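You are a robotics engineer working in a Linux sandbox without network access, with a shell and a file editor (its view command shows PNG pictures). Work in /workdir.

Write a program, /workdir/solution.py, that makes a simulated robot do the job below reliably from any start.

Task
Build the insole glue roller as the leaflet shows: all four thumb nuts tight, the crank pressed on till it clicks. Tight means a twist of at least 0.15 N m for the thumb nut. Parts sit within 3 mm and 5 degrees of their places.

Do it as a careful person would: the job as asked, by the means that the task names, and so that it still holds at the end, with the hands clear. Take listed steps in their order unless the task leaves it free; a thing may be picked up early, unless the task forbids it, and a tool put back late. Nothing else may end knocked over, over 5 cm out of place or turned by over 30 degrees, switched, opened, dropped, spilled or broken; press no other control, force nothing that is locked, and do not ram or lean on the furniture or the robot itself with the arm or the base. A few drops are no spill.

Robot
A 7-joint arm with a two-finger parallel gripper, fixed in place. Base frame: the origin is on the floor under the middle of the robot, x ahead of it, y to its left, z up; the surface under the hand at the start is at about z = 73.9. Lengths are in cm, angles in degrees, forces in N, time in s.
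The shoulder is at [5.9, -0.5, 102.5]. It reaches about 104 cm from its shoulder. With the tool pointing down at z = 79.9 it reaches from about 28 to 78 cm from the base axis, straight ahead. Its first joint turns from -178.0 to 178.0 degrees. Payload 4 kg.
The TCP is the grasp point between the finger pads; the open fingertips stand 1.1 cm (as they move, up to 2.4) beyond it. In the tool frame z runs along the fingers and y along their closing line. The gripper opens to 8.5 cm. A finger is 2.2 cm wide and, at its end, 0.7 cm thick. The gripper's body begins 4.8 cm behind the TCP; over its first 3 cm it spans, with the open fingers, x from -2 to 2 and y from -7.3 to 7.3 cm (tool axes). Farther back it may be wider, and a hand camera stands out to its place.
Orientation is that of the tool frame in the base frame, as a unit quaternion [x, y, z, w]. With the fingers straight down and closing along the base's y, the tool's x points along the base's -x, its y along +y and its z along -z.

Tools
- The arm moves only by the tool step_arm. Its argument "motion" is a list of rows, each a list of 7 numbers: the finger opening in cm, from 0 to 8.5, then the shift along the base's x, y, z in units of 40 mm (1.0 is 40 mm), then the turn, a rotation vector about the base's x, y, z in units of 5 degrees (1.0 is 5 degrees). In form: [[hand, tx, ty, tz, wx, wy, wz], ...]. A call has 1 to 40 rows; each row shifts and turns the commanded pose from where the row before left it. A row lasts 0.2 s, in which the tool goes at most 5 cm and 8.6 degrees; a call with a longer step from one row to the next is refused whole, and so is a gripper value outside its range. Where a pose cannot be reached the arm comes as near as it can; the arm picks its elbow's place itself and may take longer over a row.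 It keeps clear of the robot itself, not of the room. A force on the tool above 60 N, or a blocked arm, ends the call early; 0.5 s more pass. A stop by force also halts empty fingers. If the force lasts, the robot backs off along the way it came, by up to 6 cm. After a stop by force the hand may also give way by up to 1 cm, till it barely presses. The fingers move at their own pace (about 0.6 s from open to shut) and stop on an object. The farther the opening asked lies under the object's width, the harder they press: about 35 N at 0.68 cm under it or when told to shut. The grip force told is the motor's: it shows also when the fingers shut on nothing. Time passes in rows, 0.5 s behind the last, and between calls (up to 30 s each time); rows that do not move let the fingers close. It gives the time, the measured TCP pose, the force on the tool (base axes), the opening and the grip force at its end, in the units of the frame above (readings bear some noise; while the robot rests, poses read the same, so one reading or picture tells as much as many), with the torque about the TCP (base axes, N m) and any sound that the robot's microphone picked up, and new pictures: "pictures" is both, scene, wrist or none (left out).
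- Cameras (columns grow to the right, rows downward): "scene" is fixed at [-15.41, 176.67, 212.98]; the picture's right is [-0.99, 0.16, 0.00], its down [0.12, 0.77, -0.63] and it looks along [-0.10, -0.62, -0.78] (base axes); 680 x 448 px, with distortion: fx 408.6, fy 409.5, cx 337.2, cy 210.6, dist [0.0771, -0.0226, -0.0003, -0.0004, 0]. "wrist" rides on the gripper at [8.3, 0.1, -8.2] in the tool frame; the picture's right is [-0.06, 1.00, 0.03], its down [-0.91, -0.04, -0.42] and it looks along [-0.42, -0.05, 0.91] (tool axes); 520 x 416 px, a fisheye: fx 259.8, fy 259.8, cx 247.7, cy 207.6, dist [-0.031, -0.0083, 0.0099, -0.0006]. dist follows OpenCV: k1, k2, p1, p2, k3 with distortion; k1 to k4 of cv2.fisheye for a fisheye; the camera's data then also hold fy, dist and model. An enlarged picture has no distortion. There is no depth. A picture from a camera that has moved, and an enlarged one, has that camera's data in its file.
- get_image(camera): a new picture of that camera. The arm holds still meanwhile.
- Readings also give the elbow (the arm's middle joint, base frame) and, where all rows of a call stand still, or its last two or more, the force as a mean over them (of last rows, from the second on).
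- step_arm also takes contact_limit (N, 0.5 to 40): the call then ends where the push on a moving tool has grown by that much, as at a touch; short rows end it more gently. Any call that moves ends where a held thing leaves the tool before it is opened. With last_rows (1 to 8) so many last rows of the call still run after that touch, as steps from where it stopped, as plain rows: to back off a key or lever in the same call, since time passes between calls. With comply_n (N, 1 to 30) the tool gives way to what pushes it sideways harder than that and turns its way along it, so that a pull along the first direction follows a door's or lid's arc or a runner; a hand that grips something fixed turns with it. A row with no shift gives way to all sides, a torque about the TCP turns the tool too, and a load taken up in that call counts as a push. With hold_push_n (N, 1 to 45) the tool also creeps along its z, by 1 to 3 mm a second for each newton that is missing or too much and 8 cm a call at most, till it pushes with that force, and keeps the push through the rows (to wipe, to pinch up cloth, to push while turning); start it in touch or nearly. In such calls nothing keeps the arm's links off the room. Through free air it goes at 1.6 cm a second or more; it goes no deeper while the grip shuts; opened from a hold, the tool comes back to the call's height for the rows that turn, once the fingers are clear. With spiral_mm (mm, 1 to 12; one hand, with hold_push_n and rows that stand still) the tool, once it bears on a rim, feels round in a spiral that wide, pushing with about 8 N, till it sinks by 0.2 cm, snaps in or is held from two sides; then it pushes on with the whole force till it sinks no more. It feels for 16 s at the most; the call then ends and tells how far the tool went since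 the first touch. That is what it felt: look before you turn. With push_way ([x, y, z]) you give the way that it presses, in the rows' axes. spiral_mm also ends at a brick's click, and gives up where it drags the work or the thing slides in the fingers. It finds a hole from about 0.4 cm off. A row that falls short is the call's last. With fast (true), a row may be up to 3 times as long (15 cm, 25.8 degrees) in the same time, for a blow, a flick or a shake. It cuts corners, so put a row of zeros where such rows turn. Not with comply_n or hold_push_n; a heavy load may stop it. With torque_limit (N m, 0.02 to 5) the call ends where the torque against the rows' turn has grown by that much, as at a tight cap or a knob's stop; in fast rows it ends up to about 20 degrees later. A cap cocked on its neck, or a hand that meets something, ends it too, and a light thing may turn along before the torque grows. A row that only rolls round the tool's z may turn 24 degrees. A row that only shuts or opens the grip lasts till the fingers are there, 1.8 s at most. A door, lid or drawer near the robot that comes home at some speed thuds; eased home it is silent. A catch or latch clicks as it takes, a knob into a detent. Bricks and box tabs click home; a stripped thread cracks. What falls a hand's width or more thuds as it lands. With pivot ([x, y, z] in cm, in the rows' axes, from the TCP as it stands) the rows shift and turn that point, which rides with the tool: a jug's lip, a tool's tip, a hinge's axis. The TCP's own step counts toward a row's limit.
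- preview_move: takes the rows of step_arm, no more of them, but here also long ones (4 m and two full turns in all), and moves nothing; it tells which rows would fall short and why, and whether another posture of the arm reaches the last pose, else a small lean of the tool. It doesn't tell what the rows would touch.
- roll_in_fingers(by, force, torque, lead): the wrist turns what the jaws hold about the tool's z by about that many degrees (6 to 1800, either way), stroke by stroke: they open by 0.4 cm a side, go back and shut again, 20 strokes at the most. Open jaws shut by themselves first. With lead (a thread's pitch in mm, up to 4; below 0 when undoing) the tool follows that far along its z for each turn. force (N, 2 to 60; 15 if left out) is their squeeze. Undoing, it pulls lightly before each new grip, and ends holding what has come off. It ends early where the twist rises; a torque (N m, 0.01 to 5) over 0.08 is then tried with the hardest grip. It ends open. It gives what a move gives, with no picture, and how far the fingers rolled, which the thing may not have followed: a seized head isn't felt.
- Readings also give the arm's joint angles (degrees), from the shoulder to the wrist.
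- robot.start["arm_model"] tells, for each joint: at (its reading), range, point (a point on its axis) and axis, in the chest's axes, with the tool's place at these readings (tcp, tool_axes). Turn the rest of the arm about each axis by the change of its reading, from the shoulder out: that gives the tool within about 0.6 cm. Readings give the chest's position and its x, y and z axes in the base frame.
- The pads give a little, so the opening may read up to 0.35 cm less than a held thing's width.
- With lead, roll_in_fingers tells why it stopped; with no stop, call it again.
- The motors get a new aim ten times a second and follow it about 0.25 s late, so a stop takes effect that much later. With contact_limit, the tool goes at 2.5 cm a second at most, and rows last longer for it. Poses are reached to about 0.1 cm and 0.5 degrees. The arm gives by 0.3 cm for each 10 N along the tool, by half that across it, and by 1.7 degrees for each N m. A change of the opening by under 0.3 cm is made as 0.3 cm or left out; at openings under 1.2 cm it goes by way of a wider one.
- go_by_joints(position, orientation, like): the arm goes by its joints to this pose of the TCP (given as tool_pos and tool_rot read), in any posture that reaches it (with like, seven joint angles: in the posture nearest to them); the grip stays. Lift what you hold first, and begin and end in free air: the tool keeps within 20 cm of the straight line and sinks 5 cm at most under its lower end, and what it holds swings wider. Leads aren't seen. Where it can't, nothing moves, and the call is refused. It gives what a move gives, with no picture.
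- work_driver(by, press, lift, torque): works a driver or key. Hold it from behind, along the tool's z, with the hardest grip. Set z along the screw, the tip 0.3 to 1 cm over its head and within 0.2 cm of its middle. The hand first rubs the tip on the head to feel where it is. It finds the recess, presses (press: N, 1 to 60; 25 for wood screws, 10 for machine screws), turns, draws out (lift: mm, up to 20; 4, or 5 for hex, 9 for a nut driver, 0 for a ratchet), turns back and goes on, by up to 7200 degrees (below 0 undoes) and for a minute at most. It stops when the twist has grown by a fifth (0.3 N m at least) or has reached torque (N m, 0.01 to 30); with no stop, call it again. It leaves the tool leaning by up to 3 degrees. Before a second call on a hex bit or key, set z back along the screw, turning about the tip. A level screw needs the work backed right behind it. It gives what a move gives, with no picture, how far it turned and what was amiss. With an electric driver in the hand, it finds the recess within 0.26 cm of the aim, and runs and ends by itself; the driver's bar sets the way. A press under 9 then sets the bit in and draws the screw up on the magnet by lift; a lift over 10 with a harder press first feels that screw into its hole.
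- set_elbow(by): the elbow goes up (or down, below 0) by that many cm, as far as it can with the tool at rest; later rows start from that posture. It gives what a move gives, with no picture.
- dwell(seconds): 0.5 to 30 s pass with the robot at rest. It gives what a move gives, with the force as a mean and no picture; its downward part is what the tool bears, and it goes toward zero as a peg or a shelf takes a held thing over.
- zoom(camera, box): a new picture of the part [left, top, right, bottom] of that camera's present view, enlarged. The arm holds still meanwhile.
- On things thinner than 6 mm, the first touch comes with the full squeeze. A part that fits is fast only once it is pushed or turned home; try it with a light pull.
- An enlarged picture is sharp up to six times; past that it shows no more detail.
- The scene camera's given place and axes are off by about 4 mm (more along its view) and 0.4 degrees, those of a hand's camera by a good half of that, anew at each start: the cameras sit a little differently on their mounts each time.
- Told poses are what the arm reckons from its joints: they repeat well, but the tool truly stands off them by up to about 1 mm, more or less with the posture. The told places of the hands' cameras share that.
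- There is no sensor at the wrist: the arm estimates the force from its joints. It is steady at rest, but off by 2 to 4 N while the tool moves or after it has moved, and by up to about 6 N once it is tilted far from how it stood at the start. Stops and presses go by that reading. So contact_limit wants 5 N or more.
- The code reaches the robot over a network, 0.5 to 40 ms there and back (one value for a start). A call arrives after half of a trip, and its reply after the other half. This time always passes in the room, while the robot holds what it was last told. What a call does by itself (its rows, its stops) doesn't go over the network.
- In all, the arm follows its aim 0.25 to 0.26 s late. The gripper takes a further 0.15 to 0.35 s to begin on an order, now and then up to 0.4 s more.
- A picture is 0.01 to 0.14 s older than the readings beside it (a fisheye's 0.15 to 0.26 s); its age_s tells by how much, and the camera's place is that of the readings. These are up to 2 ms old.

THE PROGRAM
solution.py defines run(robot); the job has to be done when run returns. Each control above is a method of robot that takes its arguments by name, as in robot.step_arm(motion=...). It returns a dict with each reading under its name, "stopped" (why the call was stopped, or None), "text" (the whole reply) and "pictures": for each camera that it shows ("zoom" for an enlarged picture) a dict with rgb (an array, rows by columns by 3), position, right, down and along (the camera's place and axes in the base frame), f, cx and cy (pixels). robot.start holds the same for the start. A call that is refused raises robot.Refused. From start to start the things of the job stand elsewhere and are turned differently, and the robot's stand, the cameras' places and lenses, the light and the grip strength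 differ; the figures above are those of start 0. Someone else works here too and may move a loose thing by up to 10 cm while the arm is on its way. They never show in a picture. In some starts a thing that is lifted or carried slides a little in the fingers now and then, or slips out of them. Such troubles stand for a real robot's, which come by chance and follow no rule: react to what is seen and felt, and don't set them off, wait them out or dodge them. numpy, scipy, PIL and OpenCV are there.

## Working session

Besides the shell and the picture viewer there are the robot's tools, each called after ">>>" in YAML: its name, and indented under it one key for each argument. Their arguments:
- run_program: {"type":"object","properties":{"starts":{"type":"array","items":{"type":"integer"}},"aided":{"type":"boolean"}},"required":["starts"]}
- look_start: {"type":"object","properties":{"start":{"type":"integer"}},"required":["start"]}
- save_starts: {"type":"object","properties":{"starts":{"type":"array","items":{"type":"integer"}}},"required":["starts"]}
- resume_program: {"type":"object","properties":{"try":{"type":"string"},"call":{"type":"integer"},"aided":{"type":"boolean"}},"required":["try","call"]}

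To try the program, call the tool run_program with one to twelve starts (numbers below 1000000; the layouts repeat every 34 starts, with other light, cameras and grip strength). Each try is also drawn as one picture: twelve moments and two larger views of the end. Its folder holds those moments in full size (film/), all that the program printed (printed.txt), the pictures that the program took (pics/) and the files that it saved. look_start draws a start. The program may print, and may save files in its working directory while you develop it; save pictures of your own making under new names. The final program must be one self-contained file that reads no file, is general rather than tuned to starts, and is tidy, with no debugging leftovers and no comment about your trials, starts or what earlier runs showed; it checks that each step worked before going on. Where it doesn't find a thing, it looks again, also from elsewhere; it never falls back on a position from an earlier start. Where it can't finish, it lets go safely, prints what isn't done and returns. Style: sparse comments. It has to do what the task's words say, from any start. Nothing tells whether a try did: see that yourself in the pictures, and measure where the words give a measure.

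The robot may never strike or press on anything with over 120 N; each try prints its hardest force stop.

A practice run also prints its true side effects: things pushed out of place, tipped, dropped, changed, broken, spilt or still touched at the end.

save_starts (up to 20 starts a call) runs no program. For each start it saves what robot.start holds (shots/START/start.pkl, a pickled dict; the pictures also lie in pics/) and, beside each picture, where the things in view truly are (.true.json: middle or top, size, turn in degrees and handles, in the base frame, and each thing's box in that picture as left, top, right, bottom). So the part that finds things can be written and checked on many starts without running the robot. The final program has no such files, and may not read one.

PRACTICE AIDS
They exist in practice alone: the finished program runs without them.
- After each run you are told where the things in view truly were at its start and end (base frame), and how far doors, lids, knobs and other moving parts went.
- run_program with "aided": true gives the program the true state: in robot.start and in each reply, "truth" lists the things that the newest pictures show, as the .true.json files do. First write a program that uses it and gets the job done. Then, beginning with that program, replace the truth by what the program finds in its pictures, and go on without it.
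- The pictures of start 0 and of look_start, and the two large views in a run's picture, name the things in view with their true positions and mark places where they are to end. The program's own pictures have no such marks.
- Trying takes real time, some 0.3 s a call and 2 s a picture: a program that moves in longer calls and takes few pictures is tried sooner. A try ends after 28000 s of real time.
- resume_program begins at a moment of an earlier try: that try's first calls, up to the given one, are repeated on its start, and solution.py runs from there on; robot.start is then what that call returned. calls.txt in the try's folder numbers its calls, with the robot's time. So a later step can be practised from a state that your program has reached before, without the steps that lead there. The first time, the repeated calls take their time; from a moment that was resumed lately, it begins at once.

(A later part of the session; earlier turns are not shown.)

```bash
cd /workdir && cat src/70_build.py src/80_main.py
```

```text
# ---------------------------------------------------------------- handling parts

class Handler(Scout):
    """Takes parts, carries them and puts them down."""

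    def take(self, plan):
        """Returns False where the plan has to be made anew because something has been moved."""
        arm, bench, thing, grip = self.arm, self.bench, plan.pick.target, plan.grip
        kind, hold, back = thing.kind, inv(thing.pose) @ plan.pick.tool, shift(thing.draw)
        arm.grip = OPEN
        self.travel(back @ plan.pick.tool)
        if self.observe():
            return False
        height = OVER_POSTS if bench.on_base(thing.centre) else OVER_PARTS
        arm.move(self.raised(back @ plan.pick.tool, height), 2, rest=2)
        if not self.relocate(thing):
            bench.things.remove(thing)
        tool = thing.pose @ hold
        if thing not in bench.things or norm((tool - plan.pick.tool)[:3] * (4, 4, 4, 1)) > 0.5:
            return False
        thing.checked = False
        arm.grip = min(OPEN, grip.width + 2 * plan.pick.gap)
        above = poised(back @ tool)
        arm.move(self.raised(above, height), rest=2)
        if arm.lower(back @ tool, above) or (thing.hung and arm.feel(line(arm.aim, tool, 0.3))):
            raise Trouble(f"the hand met something on its way to the {kind.name}")
        arm.grasp(grip.width - kind.squeeze)
        bench.things.remove(thing)
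        bench.things += [Thing(stand, pose, bench.table) for _, pose in thing.bodies[1:] if not bench.all(stand)]
        self.load, self.grip, self.origin = kind, grip, tool @ inv(grip.pose)
        self.check_hold()
        self.seen = self.load_seen()
        if thing.hung and arm.feel(line(arm.aim, back @ tool, 0.3), 15):
            raise Trouble(f"the {kind.name} does not come off its peg")
        return True

    def holds(self):
        """A soft part hardly shows in the grip force; then the camera tells."""
        if not self.load or abs(self.arm.opening - self.grip.width) > 0.35:
            return False
        return self.arm.reading["gripper_force"] > 2 or self.load_seen(0.7) is not None

    def check_hold(self):
        if not self.holds():
            raise Trouble(f"the {self.load.name} is not in the fingers")

    def load_seen(self, least=0.45):
        """Where the camera sees the load in the tool's frame, or None."""
        arm, shape = self.arm, self.load.shape
        pose, axes = arm.pose @ inv(self.grip.pose), arm.pose[:3, :3]
        picture = arm.zoom(apply(pose, shape.hull), 25)
        slid = picture.search(shape, pose, lattice(0.12, 1.5 * axes[:, 0], 1.5 * axes[:, 2]),
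                              np.outer(np.arange(-30, 31, 3), axes[:, 1]), 0.15)[1]
        slack = (0.5, 0.1, 0.5, 0 if self.load.rolls else 1, 10, 0.3)
        poses = [fit([picture], shape, start, slack, axes) for start in (pose, slid)]
        scores = [picture.support(shape, found) + 0.06 * (found is poses[0]) for found in poses]
        seen = poses[np.argmax(scores)]
        log('  inhand', apply(inv(arm.pose) @ seen, shape.centre) - apply(inv(arm.pose) @ pose, shape.centre), turn_between(pose, seen) @ axes, np.array(scores), arm.opening, arm.reading['gripper_force'])
        return inv(arm.pose) @ seen if max(scores) > least else None

    def look_at_load(self):
        """Corrects the grip by how far the part has slid since it was last seen. Slides go mostly downward,
        and the camera judges depth poorly."""
        self.check_hold()
        shape, then, now = self.load.shape, self.seen, self.load_seen()
        if then is None or now is None:
            self.seen = then if now is None else now
            return
        centre = apply(then, shape.centre)
        tip = min((turn_between(pose, now)[1] for pose in (then, inv(self.grip.pose))), key=abs)
        tip *= abs(tip) > 1 + 6 / shape.radius
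        tipped = turn(tip * Y, (fingertip(self.grip.width) - 0.6) * Z)
        up, ray = self.arm.pose[2, :3], unit(centre - self.arm.mount[:3, 3])
        likely = 0.08 ** 2 * np.diag(X + Z) + 0.5 ** 2 * np.outer(up, up)
        noise = 0.04 ** 2 * np.eye(3) + (0.8 / shape.radius) ** 2 * np.outer(ray, ray)
        slide = likely @ np.linalg.solve(likely + noise, apply(now, shape.centre) - apply(tipped, centre))
        if norm(slide) > 0.1 or tip:
            log('  SLID', slide, tip)
            self.seen = now
            self.grip = self.grip._replace(pose=self.grip.pose @ inv(shift(slide) @ tipped))

    def let_go(self, gap):
        arm = self.arm
        arm.set_grip(max(arm.opening, self.grip.width if self.load else 0) + 2 * gap, 5)
        self.load = None
        arm.move(shift(1.5 * Z) @ arm.aim, 0.6)
        arm.move(self.raised(arm.aim), 2)

    def set_down(self, stop):
        arm, kind = self.arm, self.load
        pose = stop.tool @ inv(self.grip.pose)
        self.travel(shift(3 * Z) @ stop.tool, 3)
        self.look_at_load()
        arm.move(self.raised(shift(2 * Z) @ pose @ self.grip.pose, 2), 1)
        arm.lower(pose @ self.grip.pose, beyond=-stop.drop or 0.3, limit=6)
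        self.check_hold()
        self.let_go(stop.gap)
        self.bench.add(Thing(kind, stop.target, self.bench.table, checked=not stop.drop))

    def shove(self, thing):
        arm, stroke = self.arm, self.planner.shove(thing)
        self.bench.things.remove(thing)
        if not stroke:
            raise Stuck(f"the {thing.kind.name} cannot be got at")
        arm.grip = RAKE
        self.travel(stroke[0])
        if not arm.lower(stroke[0]):
            arm.feel(line(arm.aim, stroke[1], 0.4), 10)
        self.let_go(0)

    def resting_places(self, kind):
        """A free spot on the table for each face of the load, and at last the place from which it came."""
        for rest in () if kind.rolls else kind.rests:
            yield self.planner.park(kind, self.grip, self.planner.free_spots(kind, self.arm.aim[:3, 3]), rest)
        yield Stop(0, self.origin @ self.grip.pose, self.origin, 0.4, 0)

    def free_hand(self):
        """After trouble: puts down what the fingers still hold, or else opens them, and lifts the hand."""
        for stop in self.resting_places(self.load) if self.holds() else ():
            if stop is not NOWHERE:
                with suppress(Trouble):
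                    self.set_down(stop)
                if not self.holds():
                    break
        with suppress(Trouble):
            self.let_go(0.4)


# ---------------------------------------------------------------- building

class Builder(Handler):
    """Puts the parts onto the base."""

    def __init__(self, robot):
        super().__init__(robot)
        self.given_up = Counter()

    def aim_at_seat(self, stop):
        """Looks at the load above its seat, and returns where the hand has to go."""
        back = shift(self.load.draw * self.bench.base.pose[:3, 0])
        self.travel(back @ stop.tool)
        self.look_at_load()
        obstacles = self.bench.obstacles(self.bench.base.centre)
        fresh = self.planner.seat(self.load, self.grip, obstacles, like=stop)
        if fresh is NOWHERE:
            raise Trouble(f"the {self.load.name} has slid too far in the fingers")
        self.arm.move(self.raised(back @ fresh.tool), 1)
        return fresh

    def lower_into(self, stop, least=0.0):
        """Threads the load onto its seat and lowers it as far as the hand can go."""
        arm, kind = self.arm, self.load
        entry = kind.way_in(stop.target)
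        for nudge in 0 * X, 0 * X, X, -X, Y, -Y:
            stop = self.aim_at_seat(stop)
            tool, depth = shift(0.13 * unit((stop.tool[:3, :3] @ nudge) * (X + Y))) @ stop.tool, max(stop.drop, least)
            heights = [entry + 0.4, max(entry - 0.5, depth), depth + 0.5, depth or -0.25]
            path = [arm.aim]
            for height, pace in zip(heights, (0.5, 0.16, 0.5, 0.16)):
                if tool[2, 3] + height < path[-1][2, 3]:
                    path += line(path[-1], shift(height * Z) @ tool, pace)
            arm.feel(path)
            left = arm.pose[2, 3] - tool[2, 3]
            log('  left', left, 'want', depth, 'entry', entry, arm.force)
            self.check_hold()
            if left < depth + 0.4 or (kind.slides and left < min(entry - 0.8, 1.6)):
                return stop
            arm.move(self.raised(arm.aim), 1)
        raise Trouble(f"the {kind.name} does not go onto its seat")

    def off_seat(self, kind, seat):
        """How far short of its seat a part is seen, or None if it is not there."""
        pose, others = self.bench.base.pose @ seat, self.bench.bodies(self.bench.base.centre, 3)
        way, axes = X if kind.draw else Z, pose[:3, :3]
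        picture = self.arm.zoom(apply(pose, kind.shape.hull), 25)
        near = picture.search(kind.shape, pose, np.outer(np.arange(0, 3.1, 0.1), axes @ way), [0 * Z], 0.15, others)[1]
        poses = [fit([picture], kind.shape, start, (*(0.02 + 0.3 * way), 0, 0, 0.3), axes, others=others)
                 for start in (pose, near)]
        scores = [picture.support(kind.shape, found, others, 0.15) + 0.05 * (found is poses[0]) for found in poses]
        log('  seen', d6(pose, poses[np.argmax(scores)])[[0, 1, 2, 5]], np.array(scores))
        return (inv(pose) @ poses[np.argmax(scores)])[:3, 3] @ way if max(scores) > 0.66 else None

    def put_on(self, stop):
        stop = self.lower_into(stop, NUT_FREE * (self.load is nut))
        self.let_go(stop.gap)

    def mount(self, stop):
        """Brings the load onto its seat and sees that it sits there."""
        kind = self.load
        if kind is crank:
            self.press_on(stop)
        else:
            self.put_on(stop)
        self.arm.set_grip(OPEN, 4)
        off = self.off_seat(kind, stop.target)
        if off is None or off > 0.45 + NUT_FREE * (kind is nut):
            if off or kind.slides:
                short = shift((off or kind.way_in(stop.target) / 2) * (X if kind.draw else Z))
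                self.bench.add(Thing(kind, self.bench.base.pose @ short @ stop.target, self.bench.table, SURE))
            raise Trouble(f"the {kind.name} does not sit on its seat")

    def tighten(self, seat):
        """Takes a nut that sits on its post along the post's axis and runs it down tight."""
        arm, reach = self.arm, fingertip(2.4) - 0.45
        middle = apply(self.bench.base.pose @ seat, (NUT_FREE + 0.9 + reach) * Z)
        tool = arm.leaned(hand_pose(middle, lean_and_yaw(arm.aim)[1]), reach)
        arm.grip = 3.4
        self.travel(tool)
        off = self.off_seat(nut, seat)
        if off is None or arm.lower(shift(min(0, off - NUT_FREE) * Z) @ tool):
            raise Trouble("a thumb nut cannot be taken on its post")
        torque = 2 * TIGHT
        for _ in range(9):
            tight, off = arm.roll(1800, torque), self.off_seat(nut, seat)
            if off is None:
                raise Trouble("the thumb nut is not on its post")
            if tight and off < 0.3:
                return self.let_go(0.2)
            if tight:
                arm.roll(-270, torque)
            elif off < 0.05:
                torque = max(0.85 * torque, 1.3 * TIGHT)
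        raise Trouble("a thumb nut does not get tight")

    def press_on(self, stop):
        """Slips the crank onto the shaft and pushes, step by step, till it clicks."""
        arm, axis = self.arm, self.bench.base.pose[:3, 0]
        back = shift(crank.draw * axis)
        for nudge in 0 * Z, Z, -Z, np.cross(Z, axis), np.cross(axis, Z):
            stop = self.aim_at_seat(stop)
            tool, arm.heard = shift(0.13 * nudge) @ stop.tool, ""
            if not arm.lower(back @ tool):
                arm.feel(line(arm.aim, tool, 0.16))
                self.check_hold()
                log('  in', d6(tool, arm.pose), arm.force)
                if (arm.pose - tool)[:3, 3] @ axis < 1.1 and self.push_till_click(-axis):
                    break
                arm.move(back @ tool, 0.3)
            self.check_hold()
        else:
            raise Trouble("the crank does not click onto the shaft")
        arm.move(shift(ROLLER_PLAY * axis) @ arm.pose, 0.2, rest=2)
        arm.set_grip(self.grip.width + 0.8, 5)
        self.load = None
        arm.move(back @ tool, 0.5)
        arm.move(self.raised(arm.aim), 1.5, rest=2)

    def push_till_click(self, way):
        arm = self.arm
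        for step in [0.15] * 6 + [0.3] * 13:
            log('  push', arm.force @ way, (arm.aim - arm.pose)[:3, 3] @ way, arm.pose[:3, 3] @ way, arm.heard)
            if arm.clicked:
                return True
            if arm.force @ way < -50 or arm.follow([shift(step * way) @ arm.aim] * 2):
                break
        return False

    def bring(self, kind):
        """Does the next thing that it takes to get a part of this kind onto a seat. Returns the seat once it is on."""
        bench = self.bench
        if bench.missing(kind) > self.given_up[kind] or not bench.all(kind):
            self.search(kind)
            self.given_up[kind] = bench.missing(kind)
        things = [thing for thing in bench.all(kind) if bench.on_base(thing.centre)] or bench.all(kind)
        if not things:
            raise Stuck(f"no {kind.name} is to be seen")
        for thing in things:
            seat = bench.seat_under(thing)
            if not thing.checked:
                bench.things.remove(thing)
                if not self.examine(kind, thing.centre) and thing.score > 0.75:
                    bench.add(replace(thing, checked=True))
                return None
            if seat is not None and (kind is not crank or self.arm.clicked):
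                bench.things.remove(thing)
                return seat
        plan = self.planner.next_move(things) or self.planner.make_room(things[0])
        if not plan:
            log('SHOVE', things[0].centre)
            return self.shove(things[0])
        direct = any(plan.place.target is seat for seat in kind.seats)
        log(kind.name, 'direct' if direct else 'RELAY', 'cost', plan.grip.cost, plan.pick.cost, plan.place.cost, 'w', plan.grip.width, 'tilt', angle(plan.pick.tool[:3, 2], -Z), angle(plan.place.tool[:3, 2], -Z), 'drop', plan.place.drop)
        with self.planner.trying(plan.pick.tool):
            if not self.take(plan):
                return None
        if not direct:
            return self.set_down(plan.place)
        self.mount(plan.place)
        return plan.place.target

    def build_in(self, kind):
        stuck = 0
        for _ in range(30):
            try:
                seat = self.bring(kind)
                if seat is not None:
                    if kind is nut:
                        self.tighten(seat)
                    return self.bench.built.append((kind, seat))
            except Trouble as trouble:
                log('TROUBLE', trouble)
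                stuck += isinstance(trouble, Stuck)
                if stuck > 1:
                    raise
                self.free_hand()
        raise Trouble(f"the {kind.name} does not go on")

    def build(self):
        self.find_base()
        self.take_stock()
        log('missing', [k.name for k in KINDS if self.bench.missing(k)])
        for kind in ORDER:
            self.arm.heard = ""
            while self.bench.open_seats(kind):
                self.build_in(kind)


def run(robot):
    builder = Builder(robot)
    try:
        builder.build()
        print("The glue roller is built: all four thumb nuts are tight and the crank has clicked on.")
    except (Trouble, robot.Refused) as trouble:
        with suppress(Trouble, robot.Refused):
            builder.free_hand()
        left = ", ".join(f"{len(builder.bench.open_seats(k))} x {k.name}" for k in ORDER if builder.bench.open_seats(k))
        print(f"Stopped, because {trouble}. Not built in: {left}.")
    with suppress(Trouble, robot.Refused):
        builder.arm.move(builder.raised(builder.arm.aim, OVER_POSTS + 10))
```

```bash
cd /workdir && cat src/10_geom.py src/20_parts.py src/25_kinds.py
```

```text
"""Builds the insole glue roller. Lengths are in cm, angles in degrees, poses are 4 x 4 matrices."""
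import itertools
from collections import Counter, namedtuple
from contextlib import contextmanager, suppress
from dataclasses import dataclass, replace
from functools import cached_property, lru_cache, partial

import cv2
import numpy as np
from scipy.spatial import ConvexHull, cKDTree
from scipy.spatial.transform import Rotation

X, Y, Z = np.eye(3)
inv = np.linalg.inv
norm = np.linalg.norm
NO_POINTS = np.zeros((0, 3))


# ---------------------------------------------------------------- geometry

def shift(*by):
    pose = np.eye(4)
    pose[:3, 3] = np.ravel(by)
    return pose


def turn(vector, about=(0, 0, 0)):
    pose = np.eye(4)
    pose[:3, :3] = cv2.Rodrigues(np.radians(np.asarray(vector, float)))[0]
    pose[:3, 3] = about - pose[:3, :3] @ about
    return pose


def apply(pose, points):
    return np.asarray(points, float) @ pose[:3, :3].T + pose[:3, 3]


def turn_between(a, b):
    return Rotation.from_matrix(b[:3, :3] @ a[:3, :3].T).as_rotvec(degrees=True)


def unit(v):
    return v / (norm(v, axis=-1, keepdims=True) + 1e-12)


def angle(a, b):
    return np.degrees(np.arccos(np.clip(unit(a) @ unit(b), -1, 1)))


def bearing(v):
    return np.degrees(np.arctan2(v[1], v[0]))


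def heading(degrees):
    return np.array([np.cos(np.radians(degrees)), np.sin(np.radians(degrees)), 0])


def wrap(degrees):
    return (degrees + 180) % 360 - 180


def spaced(a, b, step):
    count = max(1, int(round(norm(np.subtract(b, a)) / step)))
    return a + np.multiply.outer((np.arange(count) + 0.5) / count, np.subtract(b, a))


def scattered(points, first, count):
    """So many of the points, each as far as can be from first and from the others."""
    gaps, chosen = norm(points - first, axis=1), []
    for _ in range(count):
        chosen.append(points[gaps.argmax()])
        gaps = np.minimum(gaps, norm(points - chosen[-1], axis=1))
    return np.array(chosen)


class Area:
    """A convex part of the floor plan that grows with the points that are added to it."""

    def __init__(self):
        self.corners, self.sides = np.zeros((0, 2)), None

    def add(self, points):
        hull = ConvexHull(np.vstack([self.corners, points[:, :2]]))
        self.corners, self.sides = hull.points[hull.vertices], hull.equations

    def beyond(self, points):
        """How far each point lies beyond each side."""
        return points[:, :2] @ self.sides[:, :2].T + self.sides[:, 2]


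def circle(centre, radius):
    return centre + radius * np.array([heading(a) for a in range(0, 360, 30)])


def box(x, y, z):
    """Each extent is a half size or a (from, to) pair."""
    spans = np.array([sorted(s) if np.ndim(s) else (-s, s) for s in (x, y, z)], float)
    return spans[:, 0], spans[:, 1], -1


def rod(axis, centre, span, radius):
    spans = [(c - radius, c + radius) for c in centre]
    spans.insert(axis, span)
    return box(*spans)[:2] + (axis,)


def solid_distance(solid, points):
    low, high, axis = solid
    offset = np.abs(points - (low + high) / 2)
    gap = offset - (high - low) / 2
    if axis >= 0:
        a, b = (axis + 1) % 3, (axis + 2) % 3
        gap = np.c_[gap[:, axis], np.hypot(offset[:, a], offset[:, b]) - (high[a] - low[a]) / 2]
    return norm(np.maximum(gap, 0), axis=1) + np.minimum(gap.max(1), 0)


class Shape:
    """A rigid body of boxes and rods, with the edges that a camera sees on it."""

    def __init__(self, solids, bores=(), lines=(), step=0.25):
        self.solids, self.bores, self.lines, self.step = list(solids), list(bores), lines, step
        self.low = np.min([s[0] for s in self.solids], 0)
        self.high = np.max([s[1] for s in self.solids], 0)
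        self.centre = (self.low + self.high) / 2
        self.radius = norm(self.high - self.low) / 2

    def distance(self, points):
        return np.min([solid_distance(s, points) for s in self.solids], 0)

    def contains(self, points):
        inside = self.distance(points) < 0
        for bore in self.bores:
            inside &= solid_distance(bore, points) > 0
        return inside

    def rims(self, solid):
        """Points on a solid's edges, each with the normals of the two faces that meet there."""
        low, high, axis = solid
        middle, half, axes = (low + high) / 2, (high - low) / 2, np.eye(3)
        for k in range(3) if axis < 0 else [axis]:
            a, b = axes[(k + 1) % 3], axes[(k + 2) % 3]
            if axis < 0:
                for i, j in itertools.product((-1, 1), repeat=2):
                    centre = middle + (i * a + j * b) * half
                    points = spaced(centre - axes[k] * half, centre + axes[k] * half, self.step)
                    yield points, a + 0 * points, b + 0 * points
            else:
                t = spaced(0, 2 * np.pi, min(0.4, 0.7 * self.step / (half @ a)))
                out = np.outer(np.cos(t), a) + np.outer(np.sin(t), b)
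                for i in (-1, 1):
                    yield middle + (out + i * axes[k]) * half, out, axes[k] + 0 * out

    @cached_property
    def creases(self):
        points, u, v = map(np.vstack, zip(*(r for s in self.solids + self.bores for r in self.rims(s))))
        filled = sum(self.contains(points + 0.02 * (i * u + j * v)) for i in (-1, 1) for j in (-1, 1))
        found = [(points[filled % 2 == 1], np.cross(u, v)[filled % 2 == 1])]
        for a, b in self.lines:
            along = spaced(a, b, self.step)
            found.append((along, unit(np.subtract(b, a)) + 0 * along))
        return tuple(map(np.vstack, zip(*found)))

    @cached_property
    def corners(self):
        found = []
        for solid in self.solids:
            if solid[2] < 0:
                found.append(np.array(list(itertools.product(*zip(*solid[:2])))))
            else:
                found.append(np.vstack([r[0] for r in self.rims(solid)]))
        return found

    @cached_property
    def hull(self):
        return np.vstack(self.corners)

    @cached_property
    def probes(self):
        """A few points spread through the body's bulk."""
        points = np.random.default_rng(0).uniform(self.low, self.high, (4000, 3))
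        depth = self.distance(points)
        return scattered(points[depth < max(-0.51, 0.7 * np.median(depth[depth < 0]))], self.centre, 24)

    @cached_property
    def skin(self):
        found = []
        for low, high, axis in self.solids:
            step = np.clip((high - low).min() / 3, 0.45, 1.2)
            ticks = [np.linspace(-1, 1, int(size / step) + 2) for size in high - low]
            grid = np.stack(np.meshgrid(*ticks), -1).reshape(-1, 3)
            grid = grid[np.abs(grid).max(1) > 0.999]
            if axis >= 0:
                across = [k for k in range(3) if k != axis]
                grid[:, across] = unit(grid[:, across]) * np.abs(grid[:, across]).max(1, keepdims=True)
            found.append((low + high) / 2 + grid * (high - low) / 2)
        return np.vstack(found)

    def hides(self, points, eye, grow=0.0):
        ray = eye - points + 1e-9
        hidden = np.zeros(len(points), bool)
        for low, high, axis in self.solids:
            a, b = (low - grow - points) / ray, (high + grow - points) / ray
            enter, leave = np.maximum(np.minimum(a, b).max(1), 0), np.minimum(np.maximum(a, b).min(1), 1)
            if axis >= 0 and (enter < leave).any():
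                across = [k for k in range(3) if k != axis]
                o, d = (points - (low + high) / 2)[:, across], ray[:, across]
                dd = (d * d).sum(1)
                mid = -(o * d).sum(1) / dd
                radius = (high - low)[across[0]] / 2 + grow
                half = np.sqrt(np.maximum(mid ** 2 - ((o * o).sum(1) - radius ** 2) / dd, 0))
                enter, leave = np.maximum(enter, mid - half), np.minimum(leave, mid + half)
            hidden |= enter < leave
        return hidden

    def edges(self, eye):
        """Points and directions of the creases and outlines seen from eye."""
        found = [self.creases]
        for low, high, axis in self.solids:
            if axis < 0:
                continue
            middle, half, along = (low + high) / 2, (high - low) / 2, np.eye(3)[axis]
            radius, toward = half[(axis + 1) % 3], (eye - middle) * (1 - along)
            cos = radius / (norm(toward) + 1e-9)
            for side in (-1, 1) if cos < 0.7 else ():
                out = cos * unit(toward) + side * np.sqrt(1 - cos ** 2) * np.cross(along, unit(toward))
                points = spaced(middle - along * half, middle + along * half, self.step) + radius * out
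                found.append((points, along + 0 * points))
        points, directions = map(np.vstack, zip(*found))
        seen = ~self.hides(points, eye, -0.015) & (np.abs((directions * unit(eye - points)).sum(1)) < 0.985)
        return points[seen], directions[seen]


def clearance(points, bodies, enough=3.0):
    """The least distance from points to (shape, pose) bodies."""
    least = enough
    for shape, pose in bodies:
        local = (points - pose[:3, 3]) @ pose[:3, :3]
        local = local[((local > shape.low - max(least, 0)) & (local < shape.high + max(least, 0))).all(1)]
        if len(local):
            least = min(least, shape.distance(local).min())
    return least


# ---------------------------------------------------------------- the kit and the hand

SIDES = (-1, 1)
PLATE, POST_TOP, PIN_TOP = 1.45, 15.63, 4.22
NUT_FREE, PITCH_MM, TIGHT = 0.75, 1.25, 0.15
ROLLER_PLAY = 0.12
POSTS = [(i * 7.8, j * 2.7) for i in SIDES for j in SIDES]
PINS = [(i * 4.5, -5.6) for i in SIDES]


def bearing_block(height, grooves):
    bores = [rod(2, (0, j * 2.7), (0, height), 0.47) for j in SIDES] + [rod(0, (0, z), 0.89, 0.56) for z in grooves]
    lines = [((-0.89, j * 0.56, z), (0.89, j * 0.56, z)) for j in SIDES for z in grooves]
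    return Shape([box(0.89, 3.79, (0, height))], bores, lines)


def roller(shaft_end):
    return Shape([rod(0, (0, 0), 5.46, 2.19), rod(0, (0, 0), 6.7, 0.8), rod(0, (0, 0), (-8.8, shaft_end), 0.5)])


BASE = Shape([box(9.48, (-8.18, 5.28), (0.1, PLATE))]
             + [rod(2, p, (1, POST_TOP - 0.22), 0.395) for p in POSTS]
             + [rod(2, p, (POST_TOP - 0.04, POST_TOP), 0.3) for p in POSTS]
             + [rod(2, p, (1, PIN_TOP - 0.3), 0.4) for p in PINS]
             + [rod(2, p, (PIN_TOP - 0.04, PIN_TOP), 0.25) for p in PINS]
             + [box((i * 6.2, i * 6.6), 3.42, (1, 1.75)) for i in SIDES]
             + [box((i * 3.5, i * 6.6), (j * 3.02, j * 3.42), (1, 1.75)) for i in SIDES for j in SIDES], step=0.35)
TROUGH = Shape([box(6.04, 2.9, (0, 2.16))], [box(5.77, 2.63, (0.25, 2.16))], step=0.35)
BOTTOM_BEARING = bearing_block(3.19, [3.19])
MIDDLE_BEARING = bearing_block(4.39, [0, 4.39])
COVER = bearing_block(1.57, [0])
RIBBED_ROLLER, RUBBER_ROLLER = roller(10.9), roller(8.8)
LONG_SHAFT = Shape([rod(0, (0, 0), (9.1, 10.9), 0.5)], step=0.1)
FEED_PLATE = Shape([box(5.82, (-2.63, -2.37), (0, 5.58)), box(6, (-2.37, 2.65), (5.03, 5.32))]
                   + [box((i * 5.82, i * 6), (-2.37, 2.65), (5.03, 6.05)) for i in SIDES]
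                   + [rod(2, (i * 4.5, -0.42), (0, 5.2), 0.8) for i in SIDES], step=0.3)
SLEEVE = Shape([rod(2, (0, 0), (0, 1.93), 0.9)], [rod(2, (0, 0), (0, 1.93), 0.46)], step=0.2)
NUT = Shape([rod(2, (0, 0), (0.35, 1.48), 1.21), rod(2, (0, 0), (0, 1), 0.78)], [rod(2, (0, 0), (0, 1.48), 0.42)],
            step=0.2)
BRIDGE = Shape([box(8, 1.2, (0, 0.98))] + [box((i * 6.7, i * 8.9), 3.8, (0, 0.98)) for i in SIDES],
               [rod(2, p, (0, 0.98), 0.47) for p in POSTS], step=0.3)
CRANK = Shape([rod(0, (0, 0), (0, 1.38), 2.77), rod(0, (0, 0), (1, 2.4), 1.1), rod(0, (0, -2), (1, 4.95), 0.6)])
STAND = Shape([box((-2, 2.2), 1.8, (0, 0.4)), box(0.56, 1.2, (0, 5.9))])
CRADLE = Shape([box(8.4, 6.5, (0, 0.42))] + [box((i * 7.22, i * 8.4), 6.5, (0, 3.25)) for i in SIDES], step=0.4)

DOWN = np.diag([1.0, -1, -1, 1])
OPEN = 8.5
TABLE_ABOUT = 73.9


def hand_pose(point, yaw, tilt=0.0):
    """Fingers down, the camera's side toward yaw; a tilt lifts that side."""
    return shift(point) @ turn(yaw * Z) @ turn(-tilt * Y) @ DOWN


def fingertip(opening):
    """How far the fingertips stand beyond the TCP; the fingers swing on links."""
    return np.sqrt(5.715 ** 2 - (opening / 2 - 0.6) ** 2) - 3.3


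@lru_cache(128)
def gripper_shape(opening):
    tip, pad = fingertip(opening), opening / 2
    links = [(1.12, pad, pad + 0.72, tip - 3.8, tip), (0.75, pad + 0.3, pad + 1.35, tip - 4.2, tip - 0.6),
             (1.4, pad, pad + 3.1, tip - 5.7, tip - 4), (1.8, max(pad - 1.8, 0), 5 + pad / 2, tip - 7.2, tip - 5.7),
             (1.4, 4, 6.4 + pad / 5, -9.5, tip - 7.2)]
    solids = [box(x, (s * y0, s * y1), (z0, z1)) for x, y0, y1, z0, z1 in links for s in SIDES]
    return Shape(solids + [box(2, 4.3, (-10.2, -4.8))])


@lru_cache(128)
def hand_shape(opening):
    wrist = [rod(2, (0, 0), (-20, -10.2), 3.8), rod(2, (0, 0), (-35, -20), 4.6), box((-5.3, -3.1), 1.7, (-12.1, -8.3))]
    cameras = [box((5.6, 9.8), 1.7, (-11.7, -8)), box((3, 7), 1, (-12.6, -9.8)), box((3.2, 7.5), 4.6, (-16.4, -13.9))]
    return Shape(gripper_shape(opening).solids + wrist + cameras)


@lru_cache
def leaflet_shape(width):
    """The leaflet's sheet with the ruled lines between its panels."""
    rows, columns = np.linspace(0.02, 0.645, 4), np.linspace(-0.478, 0.478, 6)
    lines = [((columns[0], z), (columns[-1], z)) for z in rows] + [((0.191, rows[0]), (0.191, rows[1]))]
    lines += [((x, rows[1 if k in (3, 4) else 0]), (x, rows[-1])) for k, x in enumerate(columns)]
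    return Shape([box(width / 2, (0, 0.05), (0, 0.72 * width))],
                 lines=np.insert(width * np.array(lines), 1, 0, axis=2), step=2.0)


Grip = namedtuple("Grip", "cost pose width")


def pinches(centre, yaw, width, depths, cost=0.0, slides=(0, -0.4, 0.4, -0.85, 0.85)):
    """Tool poses on a part with the pads on centre and the fingertips so deep beyond it."""
    tilts = [*range(-180, 180, 15), -8, -4, 4, 8]
    return [Grip(cost + abs(tilt) / 30 + 0.7 * k + 2 * abs(slide),
                 hand_pose(centre, yaw + flip, tilt) @ shift(-slide, 0, depth - fingertip(width)), width)
            for flip in (0, 180) for tilt in tilts for k, depth in enumerate(depths) for slide in slides]


def top_to_bottom(height, slides=(0,)):
    """Grips that only serve to fetch a part that lies on its side out of a corner."""
    return [grip._replace(pose=shift(height / 2 * Z) @ turn(90 * X) @ grip.pose)
            for grip in pinches((0, 0, 0), 0, height, (0.55, 0.1), 8, slides)]


def bearing_grips(height, depths):
    return (pinches((0, 0, height - 0.5), 90, 1.78, depths, slides=(0, 0.1))
            + pinches((0, 0, height / 2), 0, 7.58, (0.55, 0.25), cost=1.2) + top_to_bottom(height, (0, -2.2, 2.2)))


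def crank_grips():
    """On the hub the pads stand just before the wheel, so that they push it; the rim is the second choice."""
    grips = []
    for roll, lean, flip in itertools.product(range(-180, 180, 15), range(-60, 91, 10), (0, 180)):
        cost, hand = abs(roll) / 40 + abs(lean) / 60, turn(flip * Z) @ DOWN
        hub = shift(1.5, 0, -0.5 * heading(2 * lean)[0]) @ turn(lean * Y) @ shift(1.1, 0, fingertip(2.2))
        rim = shift(0.9, 0, 0) @ turn(lean * Y) @ shift(0, 0, fingertip(5.5) - 0.6)
        grips += [Grip(cost, turn(roll * X) @ hub @ hand, 2.2)] * (lean >= 0)
        grips += [Grip(cost + 3, turn(roll * X) @ rim @ hand, 5.5)]
    return grips


def turns(axis, count):
    return [turn(360 * k / count * axis) for k in range(count)]


@dataclass(eq=False)
class Kind:
    """Seats are poses on the base; entry is the height at which the part begins to engage; draw is how far it
    has to go along its own x to come free."""
    name: str
    shape: Shape
    colour: str
    spins: int = 2
    seats: tuple = ()
    grips: tuple = ()
    entry: float = POST_TOP
    reversible: bool = False
    rolls: bool = False
    stored_at: float = 0.0
    squeeze: float = 0.7
    draw: float = 0.0

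    @cached_property
    def symmetries(self):
        overturns = turns(X, 24) if self.rolls else [np.eye(4)] + [turn(180 * Y, self.shape.centre)] * self.reversible
        return [a @ b for a in turns(Z, self.spins) for b in overturns]

    @property
    def slides(self):
        return self.entry in (POST_TOP, PIN_TOP)

    @property
    def colours(self):
        return [self.colour] + ["red"] * (self.shape is CRANK)

    def resembles(self, other):
        """Whether the other kind shows in this one's colour masks."""
        also = {"grey": ["steel", "black"], "steel": ["grey"], "black": ["steel"], "brass": ["wood"], "red": ["wood"]}
        return any(other.colour in [colour] + also.get(colour, []) for colour in self.colours)

    def way_in(self, seat):
        """How far above its seat the part begins to engage."""
        return self.entry - seat[2, 3] - self.shape.low[2]

    def round_in(self, pose):
        return self.spins > 2 and abs(pose[2, 2]) > 0.9

    def fits_hand(self, grip):
        return clearance(self.shape.skin, [(hand_shape(grip.width + 0.4), grip.pose)]) > 0.1

    def lying(self, vector):
        """The pose on the table when turned over by vector."""
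        pose = turn(vector) @ shift(-self.shape.centre)
        return shift(-apply(pose, self.shape.hull)[:, 2].min() * Z) @ pose

    @cached_property
    def rests(self):
        """The ways in which the part can lie on the table, the right way up first."""
        if self.rolls:
            return [self.lying(0 * Y)]
        if self.shape is CRANK:
            return [self.lying(side * a * X) for a in range(15, 180, 30) for side in SIDES] + [self.lying(-90 * Y)]
        angles = [0, 90] + [180] * (not self.reversible) + [-90] * (self.spins == 1)
        return [self.lying(a * Y) for a in angles] + [self.lying(a * X) for a in (90, -90) if self.spins <= 2]

    @cached_property
    def ups(self):
        """The directions in the part that can point up when it lies on the table."""
        return np.array([(rest @ symmetry)[2, :3] for rest in self.rests for symmetry in self.symmetries])


def at_ends(z):
    return tuple(shift(i * 7.8, 0, z) for i in SIDES)


def on_posts(z):
    return tuple(shift(*post, z) for post in POSTS)


base = Kind("base", BASE, "green", 1)
cradle = Kind("cradle", CRADLE, "wood")
stand = Kind("crank's stand", STAND, "wood")
trough = Kind("glue trough", TROUGH, "grey", 2, (shift(0, 0, 1.52),),
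              pinches((0, 0, 1.4), 0, 5.8, (0.7, 0.3)) + pinches((5.9, 0, 1.6), 90, 0.27, (0.8, 0.3), 4, (0,)), 1.75,
              squeeze=0.55)
bottom_bearing = Kind("bottom bearing", BOTTOM_BEARING, "brass", 2, at_ends(1.52), bearing_grips(3.19, (0.7, 0.4)))
ribbed_roller = Kind("ribbed roller", RIBBED_ROLLER, "steel", 1, (shift(0, 0, 4.68),),
                     pinches((0, 0, 0), 0, 4.38, (0.7,), slides=(0, -3, 3)), 3.0, rolls=True, stored_at=3.0)
feed_plate = Kind("feed plate", FEED_PLATE, "grey", 1, (shift(0, -5.16, 1.52),),
                  pinches((0, 0.01, 5.17), 0, 5.28, (0.65,), slides=(0,))
                  + pinches((5.91, 0, 5.7), 90, 0.18, (0.3, 0.1), 6, (0, -0.85, 0.85))
                  + pinches((0, -2.5, 0.9), 0, 0.26, (0.6,), 6, (0,)), PIN_TOP)
middle_bearing = Kind("middle bearing", MIDDLE_BEARING, "blue", 2, at_ends(4.8), bearing_grips(4.39, (1.0, 0.6)),
                      reversible=True)
rubber_roller = Kind("rubber roller", RUBBER_ROLLER, "black", 2, (shift(0, 0, 9.18),),
                     pinches((0, 0, 0), 0, 4.38, (1.0, 0.6), slides=(0, -3, 3)), 7.4, rolls=True, stored_at=3.0)
cover = Kind("bearing cover", COVER, "black", 2, at_ends(9.25), bearing_grips(1.57, (0.7, 0.3)))
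sleeve = Kind("buffer sleeve", SLEEVE, "red", 24, on_posts(10.85),
              pinches((0, 0, 1.0), 0, 1.8, (0.6, 0.25)) + top_to_bottom(1.93), reversible=True, squeeze=0.3)
bridge = Kind("top bridge", BRIDGE, "green", 2, (shift(0, 0, 12.82),),
              pinches((0, 0, 0.6), 0, 2.4, (0.4, 0.2)) + pinches((7.8, 2.6, 0.6), 90, 2.2, (0.4, 0.2), 5),
              reversible=True)
nut = Kind("thumb nut", NUT, "brass", 24, on_posts(13.8),
           pinches((0, 0, 0.9), 0, 2.4, (0.5, 0.25)) + top_to_bottom(1.48))
crank = Kind("crank", CRANK, "black", 1, (shift(9.3, 0, 4.68),), crank_grips(), 0.0, stored_at=4.46, squeeze=2.0,
             draw=2.3)

ORDER = (trough, bottom_bearing, ribbed_roller, feed_plate, middle_bearing, rubber_roller, cover, sleeve, bridge,
         nut, crank)
KINDS = (base, cradle) + ORDER
STAND_UNDER_CRANK = shift(-1.0, 0, -4.46)
```

```bash
cd /workdir && cat src/45_bench.py src/50_arm.py
```

```text
HEADROOM, LEEWAY = 1.8, 5.0
OVER_PARTS, OVER_POSTS, OVER_LEAFLET = 8.0, POST_TOP + HEADROOM, 36.0


class Bench:
    """What is known of the table: loose things, the parts built onto the base, and bare ground."""

    def __init__(self, table):
        self.table, self.things, self.built, self.leaflet = table, [], [], []
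        self.cells, self.explored, self.occupied = np.zeros((0, 2)), Area(), Area()

    def all(self, kind):
        return [thing for thing in self.things if thing.kind is kind]

    @property
    def base(self):
        return self.all(base)[0]

    @property
    def ground(self):
        return np.c_[self.cells, np.full(len(self.cells), self.table)]

    def sure_ground(self):
        """The floor can look like the table, which is taken as sure only behind and beside the things on it."""
        beyond, front = self.occupied.beyond(self.ground), self.occupied.beyond(np.zeros((1, 3))).argmax()
        return self.ground[(beyond[:, front] < -1) & (beyond.max(1) < 14)]

    def open_seats(self, kind):
        return [seat for seat in kind.seats if not any(seat is taken for _, taken in self.built)]

    def missing(self, kind):
        return (len(self.open_seats(kind)) if kind.seats else 1) - len(self.all(kind))

    def add(self, thing):
        self.things.append(thing)
        self.explored.add(circle(thing.centre, 7))
        self.occupied.add(circle(thing.centre, 1))
        if self.missing(thing.kind) < 0:
            self.things.remove(min(self.all(thing.kind), key=lambda t: t.score))

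    def bodies(self, near=0 * Z, within=np.inf, but=None):
        found = []
        for thing in self.things:
            if norm((thing.centre - near)[:2]) < within + thing.kind.shape.radius:
                found += thing.bodies[thing is but:]
                if thing.kind is base:
                    found += [(kind.shape, thing.pose @ seat) for kind, seat in self.built]
        return found

    def leaflet_points(self):
        """Points all through the tent that the leaflet forms with its back."""
        found = [NO_POINTS]
        for shape, pose in self.leaflet:
            front = apply(pose, shape.centre - 0.6 * Y + lattice(1.5, *np.diag(shape.high - shape.centre + 1.8)[::2]))
            away = np.cross(Z, pose[:3, 0])
            back = front + 2 * np.outer((apply(pose, shape.high) - front) @ away, away)
            found += [sheet - drop * Z for sheet in (front, back) for drop in range(0, 33, 4)]
        points = np.vstack(found)
        return points[points[:, 2] > self.table]

    def points(self, but=None):
        return np.vstack([self.leaflet_points()] + [apply(pose, shape.skin) for shape, pose in self.bodies(but=but)])

    def obstacles(self, near, but=None):
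        points = self.points(but)
        return points[norm((points - near)[:, :2], axis=1) < 14 + 3 * (points[:, 2] - self.table)]

    def relief(self, floor, grow, shrink=0):
        """A function that gives the height of what stands at points, with its outlines grown and then shrunk."""
        def cells(points):
            return tuple(np.clip(points[..., k] + 150, 0, 299).astype(int) for k in (0, 1))

        heights, points = np.full((300, 300), floor), self.points()
        np.maximum.at(heights, cells(points), points[:, 2])
        heights = cv2.erode(cv2.dilate(heights, disc(grow)), disc(shrink))
        return lambda places: heights[cells(places)]

    def skyline(self):
        """The relief that the hand has to pass over. Loose parts may have been moved anywhere."""
        tops = [thing.hull[:, 2].max() for thing in self.things if thing.kind.seats and not thing.hung]
        unseen = OVER_PARTS if sum(map(self.missing, KINDS)) > 1 else 2
        return self.relief(max(tops + [self.table + unseen]), 3)

    def overhang(self, points):
        """The shift by which points stand out too far beyond the explored area, where there may be a wall."""
        beyond = self.explored.beyond(points).max(0) - LEEWAY
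        return max(0, beyond.max()) * self.explored.sides[beyond.argmax()] * (X + Y)

    def on_base(self, point):
        local = apply(inv(self.base.pose), point)
        return (np.abs(local - BASE.centre) < BASE.high - BASE.centre + 1.5)[:2].all()

    def seat_under(self, thing):
        """The open seat on which a thing has come to sit, or None. A nut stops where its thread begins."""
        for seat in self.open_seats(thing.kind):
            for off in inv(self.base.pose @ seat) @ thing.pose @ np.array(thing.kind.symmetries):
                if (norm(off[:2, 3]) < 0.35 and -0.4 < off[2, 3] < 0.4 + NUT_FREE * (thing.kind is nut)
                        and off[2, 2] > 0.98 and off[0, 0] > 0.98):
                    return seat
        return None

    def stain(self, picture, kind):
        """Masks of what has this kind's colour and belongs to no known thing, and of where that cannot be told."""
        patch = Patch(picture, self.table, self.leaflet, self.ground)
        alike, known = [other.shape for other in KINDS + (stand,) if kind.resembles(other)], np.zeros_like(patch.view)
        for shape, pose in sorted(self.bodies(picture.eye, 55), key=lambda body: body[1][2, 3]):
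            known[picture.silhouette(shape, pose)] = shape in alike
        coloured, known = np.any([patch.colours[colour] for colour in kind.colours], 0), grown(known, 2)
        return grown(shrunk(coloured & patch.view & ~known, 2), 3), (coloured & known) | ~picture.unblocked

    def blots(self, picture, mask, weights=1.0):
        """The outlines on the table of the mask's sizeable pieces, largest first."""
        per_cm = picture.f / (picture.eye[2] - self.table)
        labels = cv2.connectedComponents(shrunk(mask, int(0.4 * per_cm)).astype(np.uint8))[1]
        sizes = np.bincount(labels.ravel(), (weights * mask).ravel()) / per_cm ** 2
        outlines = [picture.on_level(np.argwhere(labels == k)[:, ::-1], self.table)
                    for k in np.argsort(-sizes) if k and sizes[k] > 0.7]
        return [outline for outline in outlines if angle(outline.mean(0) - picture.eye, -Z) < 42]

    def explore(self, patch):
        """Adds the bare table in a wide picture to the explored area, and returns its square centimetres."""
        picture = patch.picture
        inner = shrunk(patch.colours["bare"], int(picture.f / (picture.eye[2] - self.table))) & patch.view
        cells = picture.on_level(np.argwhere(inner)[::3, ::-1], self.table)[:, :2]
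        cells = np.rint(cells[norm(cells - picture.eye[:2], axis=1) < 40])
        self.explored.add(cells)
        return cells

    def strangers(self, picture):
        """Notes the bare table in a wide picture and returns the outlines of what else lies there unexplained."""
        patch = Patch(picture, self.table, self.bodies(picture.eye, 45) + self.leaflet, self.ground)
        self.cells = np.unique(np.vstack([self.cells, self.explore(patch)]), axis=0)
        return self.blots(picture, patch.view & ~patch.colours["bare"], 0.02 + ~grown(patch.colours["plain"], 2))

    def identify(self, picture, near, fallen):
        rests = {kind: [shift(kind.stored_at * Z)] for kind in KINDS if self.open_seats(kind) or self.missing(kind)}
        for kind in fallen:
            rests[kind] += kind.rests[not kind.stored_at:]
        for thing in Patch(picture, self.table, self.bodies(near, 22) + self.leaflet, self.ground).explain(rests):
            self.add(thing)


# ---------------------------------------------------------------- the arm

class Trouble(Exception):
    """A step did not work out."""


class Stuck(Trouble):
    """There is no next step."""


def lean_and_yaw(pose):
    lean = unit(np.cross(-Z, pose[:3, 2])) * angle(-Z, pose[:3, 2])
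    return lean, bearing((turn(-lean) @ pose)[:3, 0])


def eased(steps):
    """Fractions of a move that starts and ends softly and goes no faster than in so many steps."""
    count = int(np.ceil(steps)) + 2
    pace = np.minimum(np.minimum(np.arange(1, count + 1), np.arange(count, 0, -1)), 3)
    return np.cumsum(pace) / pace.sum()


def between(start, goal, fractions):
    way, spin = goal[:3, 3] - start[:3, 3], turn_between(start, goal)
    return [shift(t * way) @ turn(t * spin, start[:3, 3]) @ start for t in fractions]


def line(start, goal, pace):
    """A straight path at up to pace cm a row."""
    steps = max(norm(goal[:3, 3] - start[:3, 3]) / pace, norm(turn_between(start, goal)) / 8)
    return between(start, goal, eased(steps)) if steps > 1e-3 else [goal]


def camera_pose(data):
    pose = shift(data["position"])
    pose[:3, :3] = Rotation.from_matrix(np.c_[data["right"], data["down"], data["along"]]).as_matrix()
    return pose


class Arm:
    """Moves the hand to absolute poses and takes pictures with its camera."""

    def __init__(self, robot):
        self.robot, self.reading, self.heard = robot, robot.start, ""
        self.aim = self.pose
        self.grip = min(OPEN, self.opening)
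        self.lens = robot.start["pictures"]["wrist"]
        self.told_mount = inv(self.pose) @ camera_pose(self.lens)
        self.mount = self.told_mount
        model = robot.start["arm_model"]
        joints = np.array(model["point"])
        self.shoulder = robot.start["chest position"] + np.r_[joints[0, :2], joints[1, 2]]
        self.upper, self.fore, self.hand = norm(np.diff([*joints[1::2], model["tcp"]], axis=0), axis=1)

    @property
    def pose(self):
        pose = shift(self.reading["tool_pos"])
        pose[:3, :3] = Rotation.from_quat(self.reading["tool_rot"]).as_matrix()
        return pose

    @property
    def opening(self):
        return self.reading["opening"]

    @property
    def force(self):
        return np.array(self.reading["force"])

    @property
    def clicked(self):
        return "snap" in self.heard or "click" in self.heard

    def call(self, control, **arguments):
        reply = getattr(self.robot, control)(**arguments)
        if "tool_pos" in reply:
            self.reading = reply
        self.heard += str(reply.get("heard", ""))
        return reply

    def azimuth(self, point):
        return bearing(point - self.shoulder)

    def wrist(self, pose):
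        return apply(pose, -self.hand * Z)

    def reaches(self, pose, spare=0.8):
        out = self.wrist(pose) - self.shoulder
        span = norm(out)
        if not 26 < span < self.upper + self.fore - spare or norm(out[:2]) < 20:
            return False
        bend = np.degrees(np.arccos(min(1, (span ** 2 + self.fore ** 2 - self.upper ** 2) / (2 * span * self.fore))))
        return angle(out, pose[:3, 2]) - 0.7 * bend < 113

    def leaned(self, pose, pivot=0.0):
        """The pose, leaned about a point on the tool's axis as far as it takes to bring the wrist in reach."""
        for _ in range(80):
            out = self.wrist(pose) - self.shoulder
            if norm(out) < self.upper + self.fore - 0.5:
                break
            pose = turn(0.5 * unit(np.cross(pose[:3, 2], out)), apply(pose, pivot * Z)) @ pose
        return pose

    def twist(self, pose):
        """About how far the last joint stands from the middle of its range in this pose."""
        here = self.reading["joint angles"][6] - lean_and_yaw(self.aim)[1] + self.azimuth(self.wrist(self.aim))
        return wrap(here + lean_and_yaw(pose)[1] - self.azimuth(self.wrist(pose)))

    def rows(self, poses):
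        return [np.r_[self.grip, (b[:3, 3] - a[:3, 3]) / 4, turn_between(a, b) / 5].tolist()
                for a, b in zip(poses, poses[1:])]

    def can_follow(self, poses):
        few = [self.leaned(pose) for pose in poses[::-1][::len(poses) // 40 + 1][::-1]]
        return "every row is in reach" in self.call("preview_move", motion=self.rows([self.aim] + few))["text"]

    def follow(self, poses, **options):
        """Goes through the poses, one a row. Returns why it stopped early, or None."""
        steps = [self.aim]
        for pose in map(self.leaned, poses):
            count = 1 + int(max(norm(pose[:3, 3] - steps[-1][:3, 3]) / 4.9, norm(turn_between(steps[-1], pose)) / 8.5))
            steps += between(steps[-1], pose, np.arange(1, count + 1) / count)
        for first in range(0, len(steps) - 1, 40):
            aim = steps[first:first + 41][-1]
            reply = self.call("step_arm", motion=self.rows(steps[first:first + 41]), **options)
            short = "out of reach" in reply["text"] or norm(self.pose[:3, 3] - aim[:3, 3]) > 2 + norm(self.force) / 12
            self.aim = self.pose if reply["stopped"] or short else aim
            if reply["stopped"] or short:
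                return reply["stopped"] or "the pose is out of reach"
        return None

    def swing(self, start, goal, pace, laps):
        """A path round the robot that turns the hand the way its last joint allows."""
        ends = []
        for pose in start, goal:
            lean, yaw = lean_and_yaw(pose)
            out = pose[:3, 3] - self.shoulder
            ends.append(np.r_[norm(out[:2]), bearing(out), out[2], yaw, apply(turn(-bearing(out) * Z), lean)])
        a, b = ends
        b[3] += 360 * round(laps + (a[3] + self.twist(goal) - self.twist(start) + b[1] - a[1] - b[3]) / 360)
        length = norm([b[0] - a[0], np.radians(b[1] - a[1]) * max(a[0], b[0]), b[2] - a[2]])
        spin = abs(b[3] - a[3]) + norm(b[4:] - a[4:]) + abs(b[1] - a[1]) * np.radians(max(norm(a[4:]), norm(b[4:])))
        states = [a + t * (b - a) for t in eased(max(length / pace, spin / 8.3))]
        return [shift(self.shoulder + s[0] * heading(s[1]) + s[2] * Z) @ turn(apply(turn(s[1] * Z), s[4:]))
                @ turn(s[3] * Z) @ DOWN for s in states]

    def go(self, poses, **options):
        stop = self.follow(poses, **options)
        if stop:
            raise Trouble(stop)

    def move(self, goal, pace=3.0, rest=0):
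        self.go(line(self.aim, goal, pace) + [goal] * rest)

    def feel(self, path, limit=8):
        """Follows a straight path till it meets something. The force reading drifts, so an early stop is tried again."""
        def left(pose):
            return norm(path[-1][:3, 3] - pose[:3, 3])

        stopped_at = np.inf
        while self.follow(path, contact_limit=limit):
            if left(self.pose) < 0.55 or left(self.pose) > stopped_at - 0.3:
                return True
            stopped_at = left(self.pose)
            onward = [pose for pose in path if left(pose) < stopped_at - 0.5]
            path = line(self.aim, onward[0], 0.16) + onward[1:]
        return False

    def lower(self, goal, via=None, slow=0.5, beyond=0.0, limit=8):
        """Goes down to goal, or a little beyond, the last part slowly. Tells whether it has met something."""
        path = [self.aim] if via is None else line(self.aim, via, 0.5)
        end = shift(-beyond * Z) @ goal
        near = between(end, path[-1], [min(1, (slow + max(beyond, 0)) / (path[-1][2, 3] - end[2, 3]))])[0]
        return self.feel(path + line(path[-1], near, 0.5) + line(near, end, 0.16), limit)

    def touch_height(self):
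        """After a stop by contact the hand rests this little above what it has met."""
        return self.call("dwell", seconds=0.5)["tool_pos"][2] - 0.1

    def settle(self):
        """In free air the aim follows the pose reached, so that no drift builds up; a little is only friction."""
        drifted = norm(self.aim[:3, 3] - self.pose[:3, 3]) > 0.25 or norm(turn_between(self.pose, self.aim)) > 1.2
        self.aim = between(self.aim, self.pose, [1 if drifted else 0.3])[0]

    @property
    def contorted(self):
        return abs(self.reading["joint angles"][2]) > 100

    def straighten(self):
        """Takes the same pose in the plain posture, with the elbow up."""
        like = [self.azimuth(self.wrist(self.pose)), 30, 0, 80, 0, 60, self.twist(self.pose)]
        with suppress(self.robot.Refused):
            self.call("go_by_joints", position=self.reading["tool_pos"], orientation=self.reading["tool_rot"],
                      like=[float(value) for value in like])
            self.aim = self.pose

    def set_grip(self, opening, rows=3):
        self.grip = float(np.clip(opening, 0, OPEN))
        self.follow([self.aim] * rows)

    def grasp(self, opening):
        """Shuts the fingers till they stand still; on a soft part they rebound for a while."""
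        for _ in range(5):
            before = self.opening
            self.set_grip(opening, 4)
            if abs(self.opening - before) < 0.07:
                return

    def roll(self, by, torque):
        """Turns a nut between the fingers. Tells whether the twist has risen to torque."""
        reply = self.call("roll_in_fingers", by=by, force=15, torque=torque, lead=float(np.sign(by)) * PITCH_MM)
        self.aim, self.grip = self.pose, min(OPEN, self.opening)
        log('  rolled', reply.get('fingers rolled'), reply.get('strokes'), reply['stopped'], self.opening)
        return "rose to the torque" in (reply["stopped"] or "")

    def picture(self, data):
        tool = camera_pose(data) @ inv(self.told_mount)
        return Picture(np.asarray(data["rgb"]), tool @ self.mount, data["f"], (data["cx"], data["cy"]),
                       data.get("dist"), [(gripper_shape(round(self.opening, 1)), tool)])

    def enlarge(self, low, high):
        frame = np.clip([low, high], 0, self.lens["rgb"].shape[1::-1]).astype(int).ravel().tolist()
        return self.picture(self.call("zoom", camera="wrist", box=frame)["pictures"]["zoom"])

    def look(self):
        """A wide picture without distortion."""
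        centre = np.array([self.lens["cx"], self.lens["cy"]])
        return self.enlarge(centre - 0.66 * self.lens["f"], centre + 0.66 * self.lens["f"])

    def zoom(self, points, border=12):
        """An enlarged picture that holds the points, as far as they are in view."""
        view = self.picture(self.lens)
        view.pose = self.pose @ self.mount
        pixels = np.clip(view.project(points), view.centre - 0.7 * view.f, view.centre + 0.7 * view.f)
        middle, half = (pixels.max(0) + pixels.min(0)) / 2, np.maximum(np.ptp(pixels, axis=0) / 2 + border, 44)
        return self.enlarge(middle - half, middle + half)
```

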